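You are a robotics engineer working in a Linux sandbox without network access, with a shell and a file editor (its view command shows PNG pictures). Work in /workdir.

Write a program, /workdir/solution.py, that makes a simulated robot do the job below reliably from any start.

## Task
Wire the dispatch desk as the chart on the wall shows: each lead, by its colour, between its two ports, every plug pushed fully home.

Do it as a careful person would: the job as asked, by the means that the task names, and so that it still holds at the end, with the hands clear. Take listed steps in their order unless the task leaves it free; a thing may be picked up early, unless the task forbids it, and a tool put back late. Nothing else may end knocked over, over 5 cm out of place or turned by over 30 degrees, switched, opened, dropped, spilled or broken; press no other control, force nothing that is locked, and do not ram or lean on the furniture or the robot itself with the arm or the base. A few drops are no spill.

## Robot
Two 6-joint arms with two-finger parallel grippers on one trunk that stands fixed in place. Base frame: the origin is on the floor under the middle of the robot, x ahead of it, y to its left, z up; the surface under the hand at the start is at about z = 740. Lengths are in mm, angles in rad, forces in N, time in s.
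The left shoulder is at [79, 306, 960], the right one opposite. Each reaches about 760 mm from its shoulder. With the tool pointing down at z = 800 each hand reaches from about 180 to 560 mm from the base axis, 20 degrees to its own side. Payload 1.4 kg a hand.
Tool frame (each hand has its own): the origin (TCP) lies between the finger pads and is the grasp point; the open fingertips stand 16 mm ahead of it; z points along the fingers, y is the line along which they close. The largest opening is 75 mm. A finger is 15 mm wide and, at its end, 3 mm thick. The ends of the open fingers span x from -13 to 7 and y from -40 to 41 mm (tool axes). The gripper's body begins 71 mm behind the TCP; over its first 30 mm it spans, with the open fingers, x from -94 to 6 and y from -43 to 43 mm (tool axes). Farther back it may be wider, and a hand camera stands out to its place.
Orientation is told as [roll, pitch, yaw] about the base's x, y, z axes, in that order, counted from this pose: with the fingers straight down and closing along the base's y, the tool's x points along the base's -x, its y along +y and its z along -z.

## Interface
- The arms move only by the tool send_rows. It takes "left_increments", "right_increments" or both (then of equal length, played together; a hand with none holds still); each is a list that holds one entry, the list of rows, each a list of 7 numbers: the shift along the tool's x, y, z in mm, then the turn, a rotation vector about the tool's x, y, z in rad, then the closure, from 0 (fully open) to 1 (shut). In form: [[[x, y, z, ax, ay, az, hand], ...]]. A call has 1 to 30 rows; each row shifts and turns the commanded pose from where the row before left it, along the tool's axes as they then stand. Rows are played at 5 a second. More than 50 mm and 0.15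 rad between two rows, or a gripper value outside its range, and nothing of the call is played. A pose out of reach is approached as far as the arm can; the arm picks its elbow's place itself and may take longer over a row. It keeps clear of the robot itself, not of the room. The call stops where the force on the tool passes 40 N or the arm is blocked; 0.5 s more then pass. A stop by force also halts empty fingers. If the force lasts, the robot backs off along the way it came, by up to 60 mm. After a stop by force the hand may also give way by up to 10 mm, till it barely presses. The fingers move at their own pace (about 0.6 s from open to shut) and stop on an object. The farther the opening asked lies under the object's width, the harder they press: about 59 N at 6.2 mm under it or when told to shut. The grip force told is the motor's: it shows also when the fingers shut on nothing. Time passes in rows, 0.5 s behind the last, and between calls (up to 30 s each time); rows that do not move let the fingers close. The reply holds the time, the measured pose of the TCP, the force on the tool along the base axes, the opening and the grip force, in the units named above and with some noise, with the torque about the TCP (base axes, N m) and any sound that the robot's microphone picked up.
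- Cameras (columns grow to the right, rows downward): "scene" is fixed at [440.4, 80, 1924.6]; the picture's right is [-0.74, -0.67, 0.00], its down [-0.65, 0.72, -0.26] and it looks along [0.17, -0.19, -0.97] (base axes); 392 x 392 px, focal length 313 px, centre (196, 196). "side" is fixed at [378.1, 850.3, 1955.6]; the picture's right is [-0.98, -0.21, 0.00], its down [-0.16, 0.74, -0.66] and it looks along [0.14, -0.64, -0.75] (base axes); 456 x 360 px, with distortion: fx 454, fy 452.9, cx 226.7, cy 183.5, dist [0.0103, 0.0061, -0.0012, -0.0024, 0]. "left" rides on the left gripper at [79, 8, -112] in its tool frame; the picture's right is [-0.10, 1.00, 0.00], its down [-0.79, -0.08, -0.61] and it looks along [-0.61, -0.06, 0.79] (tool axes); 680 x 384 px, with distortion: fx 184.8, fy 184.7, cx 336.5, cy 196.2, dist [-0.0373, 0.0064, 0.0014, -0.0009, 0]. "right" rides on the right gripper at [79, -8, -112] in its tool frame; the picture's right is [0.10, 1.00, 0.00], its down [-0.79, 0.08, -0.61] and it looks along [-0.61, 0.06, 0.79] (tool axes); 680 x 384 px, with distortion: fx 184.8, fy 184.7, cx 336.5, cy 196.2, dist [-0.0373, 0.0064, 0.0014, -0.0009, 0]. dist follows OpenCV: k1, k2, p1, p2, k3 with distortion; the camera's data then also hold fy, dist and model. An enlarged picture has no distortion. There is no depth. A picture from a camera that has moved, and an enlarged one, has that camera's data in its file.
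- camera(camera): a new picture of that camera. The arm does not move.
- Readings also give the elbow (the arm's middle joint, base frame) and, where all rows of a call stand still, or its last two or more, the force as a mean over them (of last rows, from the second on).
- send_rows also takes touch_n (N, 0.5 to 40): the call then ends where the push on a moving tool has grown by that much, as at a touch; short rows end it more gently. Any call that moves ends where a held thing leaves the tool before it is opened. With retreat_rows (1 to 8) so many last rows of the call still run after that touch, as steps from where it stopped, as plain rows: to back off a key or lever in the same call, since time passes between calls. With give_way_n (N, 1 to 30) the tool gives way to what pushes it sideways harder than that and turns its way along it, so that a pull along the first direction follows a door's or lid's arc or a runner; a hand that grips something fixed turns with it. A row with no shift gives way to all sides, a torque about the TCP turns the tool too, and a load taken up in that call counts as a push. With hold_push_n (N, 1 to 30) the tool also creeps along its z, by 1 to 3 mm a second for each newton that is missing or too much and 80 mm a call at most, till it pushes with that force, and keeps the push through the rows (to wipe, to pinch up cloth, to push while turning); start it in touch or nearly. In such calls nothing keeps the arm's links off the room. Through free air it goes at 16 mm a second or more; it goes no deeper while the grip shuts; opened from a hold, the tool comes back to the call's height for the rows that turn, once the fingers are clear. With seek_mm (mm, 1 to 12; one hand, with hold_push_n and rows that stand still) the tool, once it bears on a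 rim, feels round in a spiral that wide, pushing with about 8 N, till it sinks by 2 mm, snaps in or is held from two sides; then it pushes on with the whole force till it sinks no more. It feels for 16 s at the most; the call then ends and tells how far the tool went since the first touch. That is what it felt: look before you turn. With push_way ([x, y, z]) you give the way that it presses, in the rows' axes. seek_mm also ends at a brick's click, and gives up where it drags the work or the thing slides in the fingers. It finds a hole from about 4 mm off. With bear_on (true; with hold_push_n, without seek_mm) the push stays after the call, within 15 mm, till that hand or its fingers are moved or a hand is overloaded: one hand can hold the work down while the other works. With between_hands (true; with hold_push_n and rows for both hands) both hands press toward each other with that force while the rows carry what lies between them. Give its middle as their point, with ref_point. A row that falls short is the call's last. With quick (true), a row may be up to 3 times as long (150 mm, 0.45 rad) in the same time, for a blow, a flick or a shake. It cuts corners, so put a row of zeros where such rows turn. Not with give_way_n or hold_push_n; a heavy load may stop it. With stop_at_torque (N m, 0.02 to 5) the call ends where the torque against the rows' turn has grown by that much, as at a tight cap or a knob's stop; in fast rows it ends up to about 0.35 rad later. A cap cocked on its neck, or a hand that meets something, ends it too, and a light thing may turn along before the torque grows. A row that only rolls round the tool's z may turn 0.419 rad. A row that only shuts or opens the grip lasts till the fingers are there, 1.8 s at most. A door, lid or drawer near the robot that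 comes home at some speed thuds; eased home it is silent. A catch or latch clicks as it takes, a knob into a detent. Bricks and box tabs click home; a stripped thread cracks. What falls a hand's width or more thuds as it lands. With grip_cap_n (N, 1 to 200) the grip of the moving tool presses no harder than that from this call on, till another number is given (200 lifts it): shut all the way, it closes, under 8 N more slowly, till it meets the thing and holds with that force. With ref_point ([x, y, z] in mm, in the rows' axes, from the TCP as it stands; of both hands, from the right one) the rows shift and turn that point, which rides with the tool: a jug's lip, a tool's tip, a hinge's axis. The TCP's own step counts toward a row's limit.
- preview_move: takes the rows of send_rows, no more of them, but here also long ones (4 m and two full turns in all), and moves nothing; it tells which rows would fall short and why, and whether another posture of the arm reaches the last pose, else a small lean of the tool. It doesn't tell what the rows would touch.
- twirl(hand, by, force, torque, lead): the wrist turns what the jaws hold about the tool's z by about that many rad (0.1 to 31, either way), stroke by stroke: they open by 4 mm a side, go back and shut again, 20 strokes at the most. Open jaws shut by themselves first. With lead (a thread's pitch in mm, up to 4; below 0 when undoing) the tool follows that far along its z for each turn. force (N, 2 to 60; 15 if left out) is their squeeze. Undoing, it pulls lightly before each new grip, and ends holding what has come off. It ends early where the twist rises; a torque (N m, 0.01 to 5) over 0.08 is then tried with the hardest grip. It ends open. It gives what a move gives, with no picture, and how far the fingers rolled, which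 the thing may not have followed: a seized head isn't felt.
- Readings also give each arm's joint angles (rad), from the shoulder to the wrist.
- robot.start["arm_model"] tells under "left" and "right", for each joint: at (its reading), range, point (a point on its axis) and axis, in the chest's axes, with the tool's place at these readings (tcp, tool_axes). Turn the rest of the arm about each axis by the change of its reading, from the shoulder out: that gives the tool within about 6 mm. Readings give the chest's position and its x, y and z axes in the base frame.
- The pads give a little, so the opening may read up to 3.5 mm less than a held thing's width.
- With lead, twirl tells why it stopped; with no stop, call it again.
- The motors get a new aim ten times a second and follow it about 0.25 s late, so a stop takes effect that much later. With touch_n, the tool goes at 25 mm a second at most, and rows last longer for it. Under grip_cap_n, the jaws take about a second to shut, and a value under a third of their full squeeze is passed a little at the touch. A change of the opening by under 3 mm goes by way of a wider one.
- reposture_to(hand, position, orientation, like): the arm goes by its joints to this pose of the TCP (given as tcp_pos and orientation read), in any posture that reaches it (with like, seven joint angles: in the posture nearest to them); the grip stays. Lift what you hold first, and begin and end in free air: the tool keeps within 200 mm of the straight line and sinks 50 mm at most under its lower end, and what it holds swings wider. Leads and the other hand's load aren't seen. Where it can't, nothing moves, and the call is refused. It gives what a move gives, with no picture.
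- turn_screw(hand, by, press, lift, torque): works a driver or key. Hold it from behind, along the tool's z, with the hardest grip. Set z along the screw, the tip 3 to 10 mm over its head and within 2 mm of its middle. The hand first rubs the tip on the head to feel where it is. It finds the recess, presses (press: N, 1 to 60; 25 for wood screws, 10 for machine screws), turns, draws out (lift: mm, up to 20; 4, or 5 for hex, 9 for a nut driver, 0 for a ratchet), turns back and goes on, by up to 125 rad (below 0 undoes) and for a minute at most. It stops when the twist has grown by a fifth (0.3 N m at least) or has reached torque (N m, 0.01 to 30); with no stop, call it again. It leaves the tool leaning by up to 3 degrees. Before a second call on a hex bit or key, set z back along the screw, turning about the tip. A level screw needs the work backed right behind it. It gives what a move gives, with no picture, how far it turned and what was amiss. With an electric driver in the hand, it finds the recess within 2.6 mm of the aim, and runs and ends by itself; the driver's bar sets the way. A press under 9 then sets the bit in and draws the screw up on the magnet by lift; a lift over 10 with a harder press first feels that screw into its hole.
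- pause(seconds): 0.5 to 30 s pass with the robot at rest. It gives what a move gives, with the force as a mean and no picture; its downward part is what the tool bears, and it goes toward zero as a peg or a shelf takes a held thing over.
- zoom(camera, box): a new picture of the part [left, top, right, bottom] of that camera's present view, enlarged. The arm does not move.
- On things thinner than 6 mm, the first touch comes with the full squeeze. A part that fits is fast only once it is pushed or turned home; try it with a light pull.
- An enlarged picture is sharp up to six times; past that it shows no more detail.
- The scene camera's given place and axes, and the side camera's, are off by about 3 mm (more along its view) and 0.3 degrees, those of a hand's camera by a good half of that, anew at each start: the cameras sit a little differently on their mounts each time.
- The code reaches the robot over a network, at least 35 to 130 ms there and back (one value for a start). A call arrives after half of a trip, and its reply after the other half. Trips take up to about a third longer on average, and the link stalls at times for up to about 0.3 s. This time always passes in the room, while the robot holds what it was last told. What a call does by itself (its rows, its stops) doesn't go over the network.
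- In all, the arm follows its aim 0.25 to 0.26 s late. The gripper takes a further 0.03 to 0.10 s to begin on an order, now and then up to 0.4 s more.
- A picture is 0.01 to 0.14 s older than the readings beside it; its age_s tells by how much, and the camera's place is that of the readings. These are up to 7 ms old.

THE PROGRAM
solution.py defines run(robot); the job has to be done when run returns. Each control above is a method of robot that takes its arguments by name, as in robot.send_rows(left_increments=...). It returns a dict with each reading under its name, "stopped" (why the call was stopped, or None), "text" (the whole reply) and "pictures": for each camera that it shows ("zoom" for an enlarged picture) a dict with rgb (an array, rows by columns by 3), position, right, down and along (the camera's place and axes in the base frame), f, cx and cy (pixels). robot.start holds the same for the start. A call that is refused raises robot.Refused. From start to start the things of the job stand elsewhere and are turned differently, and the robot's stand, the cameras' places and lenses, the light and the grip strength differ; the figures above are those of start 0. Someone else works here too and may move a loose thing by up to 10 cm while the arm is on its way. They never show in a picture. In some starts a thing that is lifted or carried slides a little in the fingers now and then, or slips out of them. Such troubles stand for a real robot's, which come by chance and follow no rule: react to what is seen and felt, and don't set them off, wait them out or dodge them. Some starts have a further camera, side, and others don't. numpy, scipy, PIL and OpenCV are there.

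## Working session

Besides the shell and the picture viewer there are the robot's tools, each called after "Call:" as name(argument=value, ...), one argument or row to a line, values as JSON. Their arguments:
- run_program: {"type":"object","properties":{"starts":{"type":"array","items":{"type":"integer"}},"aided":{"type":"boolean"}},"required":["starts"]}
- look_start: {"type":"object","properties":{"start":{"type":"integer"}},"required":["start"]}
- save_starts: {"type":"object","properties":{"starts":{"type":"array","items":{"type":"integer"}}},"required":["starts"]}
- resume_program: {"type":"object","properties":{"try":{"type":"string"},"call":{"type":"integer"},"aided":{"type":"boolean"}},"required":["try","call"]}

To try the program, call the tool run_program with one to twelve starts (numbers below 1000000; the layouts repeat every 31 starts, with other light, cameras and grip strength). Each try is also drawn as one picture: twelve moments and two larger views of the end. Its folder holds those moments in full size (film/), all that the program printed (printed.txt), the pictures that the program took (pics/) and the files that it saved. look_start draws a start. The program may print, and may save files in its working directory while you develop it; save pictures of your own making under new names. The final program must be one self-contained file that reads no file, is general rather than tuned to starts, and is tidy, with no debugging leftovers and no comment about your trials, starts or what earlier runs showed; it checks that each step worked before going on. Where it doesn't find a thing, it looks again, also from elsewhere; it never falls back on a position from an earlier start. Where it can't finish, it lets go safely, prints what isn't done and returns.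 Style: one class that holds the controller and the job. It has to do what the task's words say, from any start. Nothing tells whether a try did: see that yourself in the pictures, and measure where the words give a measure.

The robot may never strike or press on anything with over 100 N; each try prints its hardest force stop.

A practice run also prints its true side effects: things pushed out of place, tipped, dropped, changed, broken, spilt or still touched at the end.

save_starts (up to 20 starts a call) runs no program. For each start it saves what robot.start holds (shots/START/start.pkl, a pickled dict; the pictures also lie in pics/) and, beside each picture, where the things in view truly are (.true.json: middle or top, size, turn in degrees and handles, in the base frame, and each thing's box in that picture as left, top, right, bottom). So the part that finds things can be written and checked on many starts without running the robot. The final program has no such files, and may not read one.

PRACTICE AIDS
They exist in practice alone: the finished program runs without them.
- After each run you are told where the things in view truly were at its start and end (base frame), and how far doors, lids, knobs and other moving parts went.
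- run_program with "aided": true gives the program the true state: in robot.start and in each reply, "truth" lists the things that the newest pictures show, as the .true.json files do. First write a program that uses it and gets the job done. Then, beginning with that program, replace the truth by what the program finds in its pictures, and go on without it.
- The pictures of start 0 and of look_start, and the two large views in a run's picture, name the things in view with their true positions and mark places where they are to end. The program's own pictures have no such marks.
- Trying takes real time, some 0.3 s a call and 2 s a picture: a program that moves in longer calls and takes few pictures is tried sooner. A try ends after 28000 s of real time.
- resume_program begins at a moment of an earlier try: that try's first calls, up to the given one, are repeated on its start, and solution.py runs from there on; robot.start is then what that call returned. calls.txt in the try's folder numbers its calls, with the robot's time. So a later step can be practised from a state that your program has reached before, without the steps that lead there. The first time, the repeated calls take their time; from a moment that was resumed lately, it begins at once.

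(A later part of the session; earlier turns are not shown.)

```bash
cd /workdir && cat src/m_core.py
```

```text
# ------------------------------------------------------------------------ the controller and the job

CHART = {"green": (("printer", "USB"), ("computer", "USB 1")),
         "red": (("printer", "24 V"), ("power", "24 V")),
         "black": (("power", "12 V"), ("computer", "12 V")),
         "yellow": (("power", "NET"), ("computer", "NET")),
         "white": (("computer", "USB 2"), ("scale", "USB"))}
SHORT_LEADS = ("yellow", "white")
LEAN = 40.0  # degrees by which the fingers lean ahead, to stay clear of a front while plugging
GRIP_AT = 19.0  # mm behind its shoulder at which a plug is gripped for that
HOVER = 45.0  # mm above a grasp from where the hand takes a last look
HIGH_GRIP = 3.5  # mm above the desk at which the fingertips stay where cables lie beside a plug
PAD_GIVE = 1.1  # mm by which the opening reads less than a held plug's width
AIMS = np.array([(0, 0, 0.4), (0, 0, 1.0), (0, 0, -1.3), (0, 1.3, 0.6), (0, -1.3, 0.6)])  # off a port's middle
FLEX = 0.3  # mm by which the readings run ahead of the plug for each newton of push

ARM_DOUBT = np.radians([2.5] * 6 + [0.8] * 6 + [0.05, 0.1, 0.15, 0.3, 0.3, 0.3])
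ARM_SAG = np.radians([0, 0.2, 0.25, 0.35, 0.2, 0])
MOUNT_DOUBT = spread(1.7, 0.27)
SLACK_DOUBT = spread(1.4, 0.4)
SCENE_DOUBT = np.array([7.0, 7.0])
DEVICE_DOUBT = np.array([60.0, 60.0, 15.0])


class DeskWiring:
    """The controller and the job.

    One Kalman filter holds what the cameras tell: each arm's joint errors, each camera's seat
    on its mount, the slack left over at the present pose, and where the devices stand.
    A step that does not work out raises RuntimeError, and the job goes on from a new look.
    """

    def __init__(self, robot):
        self.robot = robot
        self.readings = robot.start
        self.heard = set()
        self.state, self.doubt = np.zeros(0), np.zeros((0, 0))
        self.hands = [self.add_hand(name) for name in HANDS]
        self.devices = {name: self.add_unknowns(np.zeros(3), DEVICE_DOUBT) for name in DEVICES}
        self.scene = self.add_unknowns(np.zeros(2), SCENE_DOUBT)
        self.first_doubt = self.doubt.copy()
        self.known, self.calibrated, self.registered = set(), False, False
        self.ports = [Record(colour=colour, device=device, label=label, across=across, kind=kind,
                             filled=False, snapped=False, inspected=False, plug_seen=None, rolls=0, misses=0)
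                      for colour, ends in CHART.items() for device, wanted in ends
                      for label, across, kind in DEVICES[device].ports if label == wanted]
        self.desk = None
        self.desk_colours = {}
        self.setbacks = dict.fromkeys(CHART, 0)
        self.failures = 0
        self.tried = []
        self.tugged = None
        self.in_doubt = []

    # ---- the filter

    def add_unknowns(self, values, deviations):
        part = np.arange(len(values)) + len(self.state)
        self.state = np.r_[self.state, values]
        self.doubt = np.pad(self.doubt, (0, len(values)))
        self.doubt[part, part] = np.square(deviations)
        return part

    def add_hand(self, name):
        start = self.robot.start
        hand = Record(name=name, side=1 if name == "left" else -1, lens=start["pictures"][name],
                      arm=build_arm(start["arm_model"][name], np.array(start["chest position"])),
                      errors=self.add_unknowns(np.r_[np.zeros(12), ARM_SAG], ARM_DOUBT),
                      mount=self.add_unknowns(np.zeros(6), MOUNT_DOUBT),
                      slack=self.add_unknowns(np.zeros(6), SLACK_DOUBT),
                      opening=75.0, plug=None, parked=False, wary=False, fingers_seen=False)
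        hand.aim = self.read_tool(hand)
        hand.camera = inverse(hand.aim) @ camera_pose(hand.lens)
        return hand

    def read_tool(self, hand):
        rotation = Rotation.from_euler("xyz", self.readings[f"{hand.name}_orientation"]).as_matrix()
        return pose(rotation @ TOOL_DOWN, self.readings[f"{hand.name}_tcp_pos"])

    def read_angles(self, hand):
        return joint_angles(hand.arm, self.read_tool(hand))

    def tool(self, hand, state=None):
        """Where the tool truly is."""
        state = self.state if state is None else state
        angles = self.read_angles(hand)
        angles = angles + joint_errors(hand.arm, angles, state[hand.errors])
        return nudged(arm_chain(hand.arm, angles)[0], state[hand.slack])

    def angles_for(self, hand, tool):
        """The joint readings at which the tool truly has this pose."""
        true = joint_angles(hand.arm, nudged(tool, -self.state[hand.slack]))
        angles = true
        for _ in range(3):
            angles = true - joint_errors(hand.arm, angles, self.state[hand.errors])
        return angles

    def camera_on_tool(self, hand, state=None):
        return nudged(hand.camera, (self.state if state is None else state)[hand.mount])

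    def camera(self, hand, state=None):
        return self.tool(hand, state) @ self.camera_on_tool(hand, state)

    def device(self, name, state=None):
        return flat(*(self.state if state is None else state)[self.devices[name]])

    def revised(self, parts, residual):
        """The filter's state and doubt after a measurement whose residual depends on some parts."""
        used = np.concatenate(parts)
        root = np.linalg.cholesky(self.doubt[np.ix_(used, used)])
        gain = np.linalg.solve(root, self.doubt[used]).T
        count = len(residual(self.state))
        step, information = solve(lambda x: np.r_[residual(self.state + gain @ x), x],
                                  np.zeros(len(used)), np.full(len(used), 1e-3), 3)
        step, information = solve(lambda x: np.r_[residual(self.state + gain @ x), x],
                                  step, np.full(len(used), 1e-3), 3, count)
        shrink = np.eye(len(used)) - np.linalg.inv(information)
        return self.state + gain @ step, self.doubt - gain @ shrink @ gain.T, step @ step

    def loosen(self, part, deviations):
        self.doubt[part, part] += np.square(deviations)

    def age_slack(self, hand, moved):
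        """The slack known at one pose tells less the farther the hand has gone."""
        keep = np.exp(-(np.linalg.norm(moved / spread(150, 40)) + 0.05))
        self.state[hand.slack] *= keep
        self.doubt[hand.slack] *= keep
        self.doubt[:, hand.slack] *= keep
        self.loosen(hand.slack, SLACK_DOUBT * np.sqrt(1 - keep ** 2))

    # ---- sounds and pictures

    def listen(self, reply):
        self.heard.update(re.findall(r"\b(snap|pop)\b", reply["text"]))
        return reply

    def enlarged(self, name, pixel, factor):
        size = np.array(self.robot.start["pictures"][name]["rgb"].shape[1::-1])
        half = size / np.clip(factor, 1.2, 6.0) / 2
        middle = np.clip(pixel, half, size - half)
        box = [int(round(edge)) for edge in (*(middle - half), *(middle + half))]
        return self.listen(self.robot.zoom(camera=name, box=box))["pictures"]["zoom"]

    def close_view(self, hand, point, width):
        """An enlarged picture that shows about `width` mm around a point."""
        local = apply(inverse(self.camera(hand)), point)
        factor = hand.lens["rgb"].shape[1] * local[2] / (hand.lens["f"] * width)
        return self.enlarged(hand.name, project(hand.lens, local), factor)

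    def view(self, name, picture, camera, colour):
        """A picture prepared for finding one colour, with the desk as the measure of its light."""
        desk = desk_colour(picture["rgb"])
        if desk is not None:
            self.desk_colours[name] = desk
        return prepared(picture, camera, colour, self.desk_colours.get(name, DESK_COLOUR * 200))

    def absorb(self, hand, picture, name, marks):
        """Updates the filter from a front's marks, unless it cannot explain them."""
        def residual(state):
            seen = apply(inverse(self.camera(hand, state)) @ self.device(name, state), marks.places)
            return ((project(picture, seen) - marks.pixels) / marks.doubt[:, None]).ravel()

        state, doubt, surprise = self.revised([hand.errors, hand.mount, hand.slack,
                                               self.devices[name]], residual)
        if surprise > 60 or np.median(np.abs(residual(state))) > 1.6:
            return False
        self.state, self.doubt = state, doubt
        return True

    def discover(self, hand, picture, names):
        """Looks for fronts anywhere in a picture and measures each in a closer one; returns those found."""
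        camera, found = self.camera(hand), set()
        planes = [inverse(camera) @ flat(camera[0, 3] + distance, camera[1, 3], yaw)
                  for distance in np.geomspace(135, 440, 23) for yaw in range(-25, 26, 5)]
        guesses = find_fronts(picture, sorted(names), planes, (260, 60))
        for name in sorted(guesses, key=lambda name: (name not in self.known, -len(DEVICES[name].ports))):
            score, guess = guesses[name]
            if score < 0.42:
                continue
            closer = self.close_view(hand, apply(self.camera(hand) @ guess, (0, 0, DEVICES[name].level)), 230)
            marks = front_marks(closer, name, front_marks(picture, name, guess).pose)
            if marks.distinct >= 2 + sum(2 - port.filled for port in self.ports if port.device == name):
                if name not in self.known:
                    seen = self.camera(hand) @ marks.pose
                    self.state[self.devices[name]] = *seen[:2, 3], heading(seen)
                if self.absorb(hand, closer, name, marks):
                    found.add(name)
        self.known |= found
        return found

    def track(self, hand, picture, fresh=None):
        """Updates the filter from the known fronts in a picture; returns those that it showed.

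        The front named as `fresh` has just been measured, so that a single distinct mark will do.
        """
        shown = []
        for name in sorted(self.known, key=lambda name: np.linalg.norm(
                self.device(name)[:3, 3] - self.tool(hand)[:3, 3])):
            guess = inverse(self.camera(hand)) @ self.device(name)
            places = apply(guess, on_front(*front_drawing(name, 1)[1][:, :2].T))
            if (inverse(guess)[0, 3] > -30 or pixel_size(picture, guess).max() > 2.0
                    or (in_picture(picture, project(picture, places)) & (places[:, 2] > 40)).sum() < 3):
                continue
            marks = front_marks(picture, name, guess)
            if marks.distinct < 4:
                guess = find_fronts(picture, [name], [guess], (25, 25))[name][1]
                marks = max(marks, front_marks(picture, name, guess), key=lambda found: found.distinct)
            needed = 1 if name == fresh and len(marks.places) > 5 else 3
            if marks.distinct >= needed and self.absorb(hand, picture, name, marks):
                shown.append(name)
        return shown

    def look_at_fingers(self, hand):
        """Finds how the camera sits on the hand, from where it sees the fingertips."""
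        def residual(state):
            return (project(picture, apply(inverse(self.camera_on_tool(hand, state)), tips))
                    - project(picture, apply(inverse(hand.camera), tips + shifts))).ravel() / 2.5

        picture = self.close_view(hand, apply(self.tool(hand), (0, 0, 10)), 110)
        view = self.view(hand.name, picture, hand.camera, "black")
        tips = corners(4, np.array([-1, 1]) * (self.readings[f"{hand.name}_opening"] / 2 + 1.7), FINGERTIP[0, 2])
        scores, shifts = zip(*(find_fingertip(view, tip) for tip in tips))
        if min(scores) > 0.4 and np.ptp(shifts, axis=0).max() < 1.1:
            self.state, self.doubt, _ = self.revised([hand.mount], residual)
            hand.fingers_seen = True

    # ---- motion

    def play(self, hand, postures):
        """Sends a hand through commanded postures; returns whether all were played."""
        hand.parked = False
        for first in range(0, len(postures), 30):
            rows = []
            for angles in postures[first:first + 30]:
                step = inverse(hand.aim) @ arm_chain(hand.arm, angles)[0]
                shift, spin = step[:3, 3].round(1), turn_vector(step[:3, :3]).round(3)
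                rows.append([*map(float, shift), *map(float, spin), float(1 - hand.opening / 75)])
                hand.aim = hand.aim @ pose(turn(spin), shift)
            before = self.read_tool(hand)
            self.readings = self.listen(self.robot.send_rows(**{f"{hand.name}_increments": [rows]}))
            self.age_slack(hand, twist_between(before, self.read_tool(hand)))
            if self.readings["stopped"] or "out of reach" in self.readings["text"]:
                hand.aim = self.read_tool(hand)
                return False
        return True

    def ramp_to(self, hand, start, goal, pace):
        """Postures from one to another, the tool going `pace` mm a row at most."""
        twist = twist_between(arm_chain(hand.arm, start)[0], arm_chain(hand.arm, goal)[0])
        count = int(max(np.linalg.norm(twist[:3]) / pace,
                        np.linalg.norm(twist[3:]) / min(0.13, pace / 150))) + 1
        return list(np.linspace(start, goal, count + 1)[1:])

    def command(self, hand, angles, pace=8.0):
        return self.play(hand, self.ramp_to(hand, joint_angles(hand.arm, hand.aim), angles, pace) + [angles])

    def tension(self, hand):
        return joint_angles(hand.arm, hand.aim) - self.read_angles(hand)

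    def ease(self, hand, angles, pace):
        """A short move that has to go through, with the plug staying in the fingers."""
        played = self.command(hand, angles, pace)
        self.check_hold(hand)
        if not played:
            raise RuntimeError(f"the {hand.name} arm was stopped")

    def steer(self, hand, goal, pace=8.0):
        """A short step to a true pose, keeping the tension that carries the joints' friction."""
        self.ease(hand, self.angles_for(hand, goal) + self.tension(hand), pace)

    def grip(self, hand, opening):
        """Sets the fingers and returns the opening that they came to."""
        hand.opening = opening
        self.play(hand, [joint_angles(hand.arm, hand.aim)] * 4)
        return self.readings[f"{hand.name}_opening"]

    def port_pose(self, port):
        """The pose of a plug that is home in this port."""
        return self.device(port.device) @ pose(None, (0, -port.across, DEVICES[port.device].level))

    def box(self, name):
        depth, width, height = DEVICES[name].size
        return self.device(name), (0, -width / 2, 0), (depth, width / 2, height)

    def obstacles(self):
        """The devices and the plugs in them, as boxes."""
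        return ([self.box(name) for name in sorted(self.known)]
                + [(self.port_pose(port), (-TAIL - 2, -9, -6), (0, 9, 6)) for port in self.ports if port.filled])

    def room(self, hand, tool):
        """How far (rad) the arm is from its limits with the tool at this pose; 100 mm count as 1."""
        room = joint_room(hand.arm, joint_angles(hand.arm, tool))
        if room < -0.14:
            return room
        angles = self.angles_for(hand, tool)
        return min(joint_room(hand.arm, angles),
                   clearance(apply(arm_chain(hand.arm, angles)[0], hand_shape(16)), [BEAM]) / 100)

    def path(self, hand, stops):
        """Postures along lines between true poses, bent round the shoulder, the wrist turning as its joints allow."""
        low, high = hand.arm.limits.T + [[0.02], [-0.02]]
        low[2] = 0.3
        ends = [np.clip(self.angles_for(hand, stop), low, high) for stop in stops]
        postures = []
        for first, last in zip(ends, ends[1:]):
            start, goal = (arm_chain(hand.arm, angles)[0][:3, 3] - hand.arm.base for angles in (first, last))
            count = int(max(np.linalg.norm(goal - start) / 24, np.abs(last - first).max() / 0.1)) + 1
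            for part in np.arange(1, count + 1) / count:
                rotation = arm_chain(hand.arm, first + (last - first) * part)[0][:3, :3]
                place = start + (goal - start) * part
                berth = min(230, (1 - part) * np.hypot(*start[:2]) + part * np.hypot(*goal[:2]))
                place[:2] *= max(1, berth / np.hypot(*place[:2]))
                postures.append(np.clip(joint_angles(hand.arm, pose(rotation, hand.arm.base + place)), low, high))
        return postures

    def free_space(self, hand, postures):
        """The least distance of the hand and its plug from any obstacle over some postures."""
        def swept(all_angles):
            tools = [arm_chain(hand.arm, angles)[0] for angles in all_angles]
            return np.vstack([part for tool in tools
                              for part in (hand_points(hand.arm, tool, round(max(hand.opening, 16))), apply(tool, load))])

        load = apply(self.held(hand), corners((13, -TAIL), (-8, 8), -6)) if hand.plug else np.zeros((1, 3))
        true = [angles + joint_errors(hand.arm, angles, self.state[hand.errors]) for angles in postures]
        return min(clearance(swept(true), self.obstacles()), 3 * clearance(swept(postures), [BEAM]))

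    def travel(self, hand, goal, lowest=80.0):
        """Takes the tool to a true pose, `lowest` mm over the desk or as much higher as it must."""
        start = self.tool(hand)
        needed = min(15.0, self.free_space(hand, [self.read_angles(hand), self.angles_for(hand, goal)]) - 3)
        routes = []
        for height in DESK + lowest + np.array([0, 35, 80, 135, 190]):
            over = [shifted(end, UP * max(0, height - end[2, 3])) for end in (start, goal)]
            route = self.path(hand, [start, *over, goal])
            routes.append((self.free_space(hand, route), route))
            if routes[-1][0] >= needed:
                break
        postures = [joint_angles(hand.arm, hand.aim)]
        for angles in max(routes, key=lambda each: round(each[0]))[1]:
            if np.abs(angles - postures[-1]).max() > 0.004:
                postures += self.ramp_to(hand, postures[-1], angles, 30.0 if hand.plug else 45.0)
        self.follow(hand, postures[1:] + postures[-1:])

    def follow(self, hand, postures):
        """Plays postures and checks that the arm came along; stepwise where a cable may get caught."""
        for part in np.array_split(postures, len(postures) if hand.wary and hand.opening == 0 else 1):
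            self.check_lag(hand, self.play(hand, part))
        hand.aim = nudged(hand.aim, 0.25 * twist_between(hand.aim, self.read_tool(hand)))

    def check_lag(self, hand, played=True):
        """Eases off and gives up the move where something holds the hand back."""
        lag = twist_between(hand.aim, self.read_tool(hand)) / (spread(16, 3) if hand.opening == 0 else spread(25, 6))
        if not played or np.linalg.norm(lag.reshape(2, 3), axis=1).max() > 1:
            self.command(hand, self.read_angles(hand), 20.0)
            self.check_hold(hand)
            raise RuntimeError(f"something held the {hand.name} arm back")
        self.check_hold(hand)

    def park(self):
        """Takes both hands out of the view from above."""
        for hand in self.hands:
            if not hand.parked:
                self.travel(hand, leaning((235, 470 * hand.side, 1000), 40 * hand.side, 0))
                hand.parked = True

    def held(self, hand):
        """The held plug's pose in the tool's frame."""
        return self.camera_on_tool(hand) @ hand.plug.in_camera

    def check_hold(self, hand):
        if hand.plug and self.readings[f"{hand.name}_opening"] < 7.0:
            colour, hand.plug = hand.plug.colour, None
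            raise RuntimeError(f"the {colour} plug slipped out of the fingers")
```

```bash
cd /workdir && cat src/a_geom.py src/c_arm.py
```

```text
"""Wires the dispatch desk: finds each plug, carries it to its port and pushes it home."""

import re
from functools import lru_cache
from itertools import combinations, permutations, product
from types import SimpleNamespace as Record

import cv2
import numpy as np
from scipy import ndimage
from scipy.spatial.transform import Rotation

DESK = 740.0
HANDS = ("left", "right")
UP = np.array([0.0, 0.0, 1.0])
TOOL_DOWN = np.diag([-1.0, 1.0, -1.0])


# ------------------------------------------------------------------------------ poses and cameras

def pose(rotation=None, place=(0, 0, 0)):
    """A rigid pose as a 4 x 4 matrix."""
    result = np.eye(4)
    if rotation is not None:
        result[:3, :3] = rotation
    result[:3, 3] = place
    return result


def inverse(frame):
    return pose(frame[:3, :3].T, -frame[:3, :3].T @ frame[:3, 3])


def apply(frame, points):
    return np.asarray(points, float) @ frame[:3, :3].T + frame[:3, 3]


def turn(vector):
    return cv2.Rodrigues(np.asarray(vector, float))[0]


def turn_vector(rotation):
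    return Rotation.from_matrix(rotation).as_rotvec()


def about(axis, degrees):
    return turn(np.eye(3)["xyz".index(axis)] * np.radians(degrees))


def wrap(degrees):
    return (degrees + 180.0) % 360.0 - 180.0


def heading(frame):
    """The direction of a frame's x axis seen from above, in degrees."""
    return np.degrees(np.arctan2(frame[1, 0], frame[0, 0]))


def flat(x, y, yaw, z=DESK):
    return pose(about("z", yaw), (x, y, z))


def shifted(frame, shift):
    return pose(frame[:3, :3], frame[:3, 3] + shift)


def nudged(frame, twist):
    """The frame shifted and turned about its own origin, both along the outer axes."""
    return pose(turn(twist[3:]) @ frame[:3, :3], frame[:3, 3] + twist[:3])


def twist_between(start, goal):
    return np.r_[goal[:3, 3] - start[:3, 3], turn_vector(goal[:3, :3] @ start[:3, :3].T)]


def spread(millimetres, degrees):
    """Standard deviations of a twist."""
    return np.r_[np.ones(3) * millimetres, np.ones(3) * np.radians(degrees)]


def camera_pose(picture):
    axes = np.column_stack([picture["right"], picture["down"], picture["along"]])
    return pose(Rotation.from_matrix(axes).as_matrix(), picture["position"])


def project(picture, points):
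    """Pixel coordinates (array indices) of points given in the camera's frame."""
    depth = np.maximum(points[..., 2], 1.0)
    x, y = points[..., 0] / depth, points[..., 1] / depth
    if "dist" in picture:
        k1, k2, p1, p2, k3 = picture["dist"]
        r2 = np.minimum(x * x + y * y, 9.0)
        gain = 1 + r2 * (k1 + r2 * (k2 + r2 * k3))
        x, y = (x * gain + 2 * p1 * x * y + p2 * (r2 + 2 * x * x),
                y * gain + p1 * (r2 + 2 * y * y) + 2 * p2 * x * y)
    return np.stack([picture["cx"] - 0.5 + picture["f"] * x,
                     picture["cy"] - 0.5 + picture.get("fy", picture["f"]) * y], -1)


def in_picture(picture, pixels, margin=1.0):
    rows, columns = picture["rgb"].shape[:2]
    return ((pixels >= margin) & (pixels <= np.array([columns, rows]) - 1 - margin)).all(-1)


def sample(image, pixels, interpolation=cv2.INTER_LINEAR):
    """The image's values at a two-dimensional array of pixel coordinates."""
    pixels = np.clip(pixels, -9, 9999).astype(np.float32)
    return cv2.remap(image, pixels[..., 0], pixels[..., 1], interpolation,
                     borderMode=cv2.BORDER_REPLICATE)


def blur(image, sigma):
    return cv2.GaussianBlur(image, (0, 0), sigma)


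def solve(residual, start, steps, rounds=6, robust=0):
    """Gauss-Newton; the first `robust` residuals count less where they are large.

    Returns the solution and its information matrix.
    """
    x = np.array(start, float)
    for _ in range(rounds):
        error = residual(x)
        slopes = np.column_stack([(residual(x + step) - error) / step.sum()
                                  for step in np.diag(steps)])
        weight = np.ones(len(error))
        weight[:robust] = 1 / (1 + (error[:robust] / 2) ** 2)
        information = slopes.T @ (weight[:, None] * slopes)
        x -= np.linalg.solve(information, slopes.T @ (weight * error))
    return x, information


# ---------------------------------------------------------------------------------------- the arm
# Joint angles here: base yaw, three pitches counted from straight up, wrist yaw, wrist roll.

STIFFNESS = np.array([80.0, 80.0, 80.0, 10.0, 10.0, 10.0]) * 1000  # N mm per rad
MID_POSTURE = np.array([0.0, 0.5, 1.7, 0.4, 0.0, 0.0])


def build_arm(model, chest):
    """Link lengths and joint limits from the robot's description of an arm."""
    joints = [0, 1, 3, 4, 5, 6]
    points, axes = np.array(model["point"])[joints] + chest, np.array(model["axis"])[joints]
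    tool = pose(Rotation.from_matrix(np.array(model["tool_axes"]).T).as_matrix(),
                np.add(model["tcp"], chest))
    wrist = points[5] + axes[5] * ((points[4] - points[5]) @ axes[5])
    base = np.r_[points[0, :2], points[1, 2]]
    chain = np.array([base, points[1], points[2], points[3], wrist])
    arm = Record(base=base, links=np.linalg.norm(np.diff(chain, axis=0), axis=1),
                 wrist=apply(inverse(tool), wrist))
    angles = joint_angles(arm, tool)
    signs = np.sign((arm_chain(arm, angles)[1] * axes).sum(1))
    room = np.array(model["range"])[joints] - np.array(model["at"])[joints, None]
    arm.limits = angles[:, None] + np.sort(room * signs[:, None], axis=1)
    return arm


def arm_chain(arm, angles):
    """The tool's pose, the joints' axes and a point on each axis."""
    frame, place = turn(UP * angles[0]), arm.base
    axes, points = [UP], [place]
    place = place + frame[:, 0] * arm.links[0]
    for angle, length in zip(angles[1:4], arm.links[1:]):
        axes.append(frame[:, 1])
        points.append(place)
        frame = frame @ turn((0, angle, 0))
        place = place + frame[:, 2] * length
    axes.append(frame[:, 0])
    frame = frame @ turn((angles[4], 0, 0)) @ turn((0, 0, angles[5]))
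    return (pose(frame, place - frame @ arm.wrist), np.array(axes + [frame[:, 2]]),
            np.array(points + [place, place]))


def joint_angles(arm, tool):
    """Inverse kinematics with the elbow up; out of reach, the elbow comes out straight."""
    wrist = apply(tool, arm.wrist) - arm.base
    yaw = np.arctan2(wrist[1], wrist[0])
    local = turn(-UP * yaw) @ tool[:3, :3]
    pitch = np.arctan2(local[0, 2], local[2, 2]) % (2 * np.pi)
    offset, upper, fore, short = arm.links
    out = np.hypot(*wrist[:2]) - offset - short * np.sin(pitch)
    up = wrist[2] - short * np.cos(pitch)
    elbow = np.arccos(np.clip((out ** 2 + up ** 2 - upper ** 2 - fore ** 2) / (2 * upper * fore), -1, 1))
    shoulder = np.arctan2(out, up) - np.arctan2(fore * np.sin(elbow), upper + fore * np.cos(elbow))
    return np.array([yaw, shoulder, elbow, pitch - shoulder - elbow,
                     -np.arcsin(np.clip(local[1, 2], -1, 1)), np.arctan2(local[1, 0], local[1, 1])])


def joint_torques(arm, angles, force, point=(0, 0, 0)):
    """The torques (N mm) with which a point of the tool exerts a force."""
    tool, axes, points = arm_chain(arm, angles)
    return np.cross(axes, apply(tool, point) - points) @ force


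def joint_errors(arm, angles, errors):
    """How far the joints stand from their readings: by offset, by gain and by the arm's weight."""
    tool, axes, points = arm_chain(arm, angles)
    masses = ((points[1:3].mean(0), 1.2, 2), (points[2:4].mean(0), 0.9, 3), (points[4], 0.5, 4),
              (apply(tool, (-40, 0, -110)), 1.0, 6))
    load = np.zeros(6)
    for place, mass, carriers in masses:
        lever = (place - points[:carriers]) * mass * 9.81e-3
        load[:carriers] += lever[:, 0] * axes[:carriers, 1] - lever[:, 1] * axes[:carriers, 0]
    return errors[:6] + errors[6:12] * (angles - MID_POSTURE) + errors[12:18] * load


def joint_room(arm, angles):
    """How far (rad) a posture is from the nearest joint limit or a stretched elbow."""
    return min((angles - arm.limits[:, 0]).min(), (arm.limits[:, 1] - angles).min(), (angles[2] - 0.3) / 2)


def leaning(place, yaw, lean):
    """A pose of the tool with the fingers pointing down and `lean` degrees ahead."""
    return pose(about("z", yaw) @ about("y", -lean) @ TOOL_DOWN, place)


def corners(*ranges):
    return np.stack(np.meshgrid(*ranges), -1).reshape(-1, 3).astype(float)


FINGERTIP = np.array([[7.0, 0.0, 16.7], [-6.0, 0.0, 16.7]])
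BEAM = (np.eye(4), (-200, -435, 0), (172, 435, 876))  # where the robot keeps its hands out


@lru_cache(maxsize=None)
def hand_shape(opening):
    """Points on the fingers, the gripper's body, the wrist and the camera, in the tool's frame."""
    fingers = [corners((7, -6 - 0.9 * back), np.array([-1, 1]) * (opening / 2 + 3 + 0.28 * back), 16.7 - back)
               for back in (0, 12, 25, 45, 65, 87)]
    return np.vstack(fingers + [corners((-94, -44, 6), (-47, 0, 47), (-71, -117)),
                                corners((-80, -8), (-36, 36), (-160, -205)),
                                corners((35, 65, 88), (-20, 20), (-102, -138))])


def hand_points(arm, tool, opening):
    """Points on the hand at a pose and on the wrist's motor, which does not roll with it."""
    motor = corners(-90, (-28, 28), (-28, 28)) @ turn(UP * joint_angles(arm, tool)[5]) + arm.wrist
    return apply(tool, np.vstack([hand_shape(opening), motor]))


def clearance(points, boxes):
    """The least distance from any of the points to any box, given as (frame, low, high)."""
    least = np.inf
    for frame, low, high in boxes:
        local = apply(inverse(frame), points)
        beyond = np.maximum(low - local, local - high)
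        least = min(least, (np.linalg.norm(np.maximum(beyond, 0), axis=1)
                            + np.minimum(beyond.max(1), 0)).min())
    return least
```

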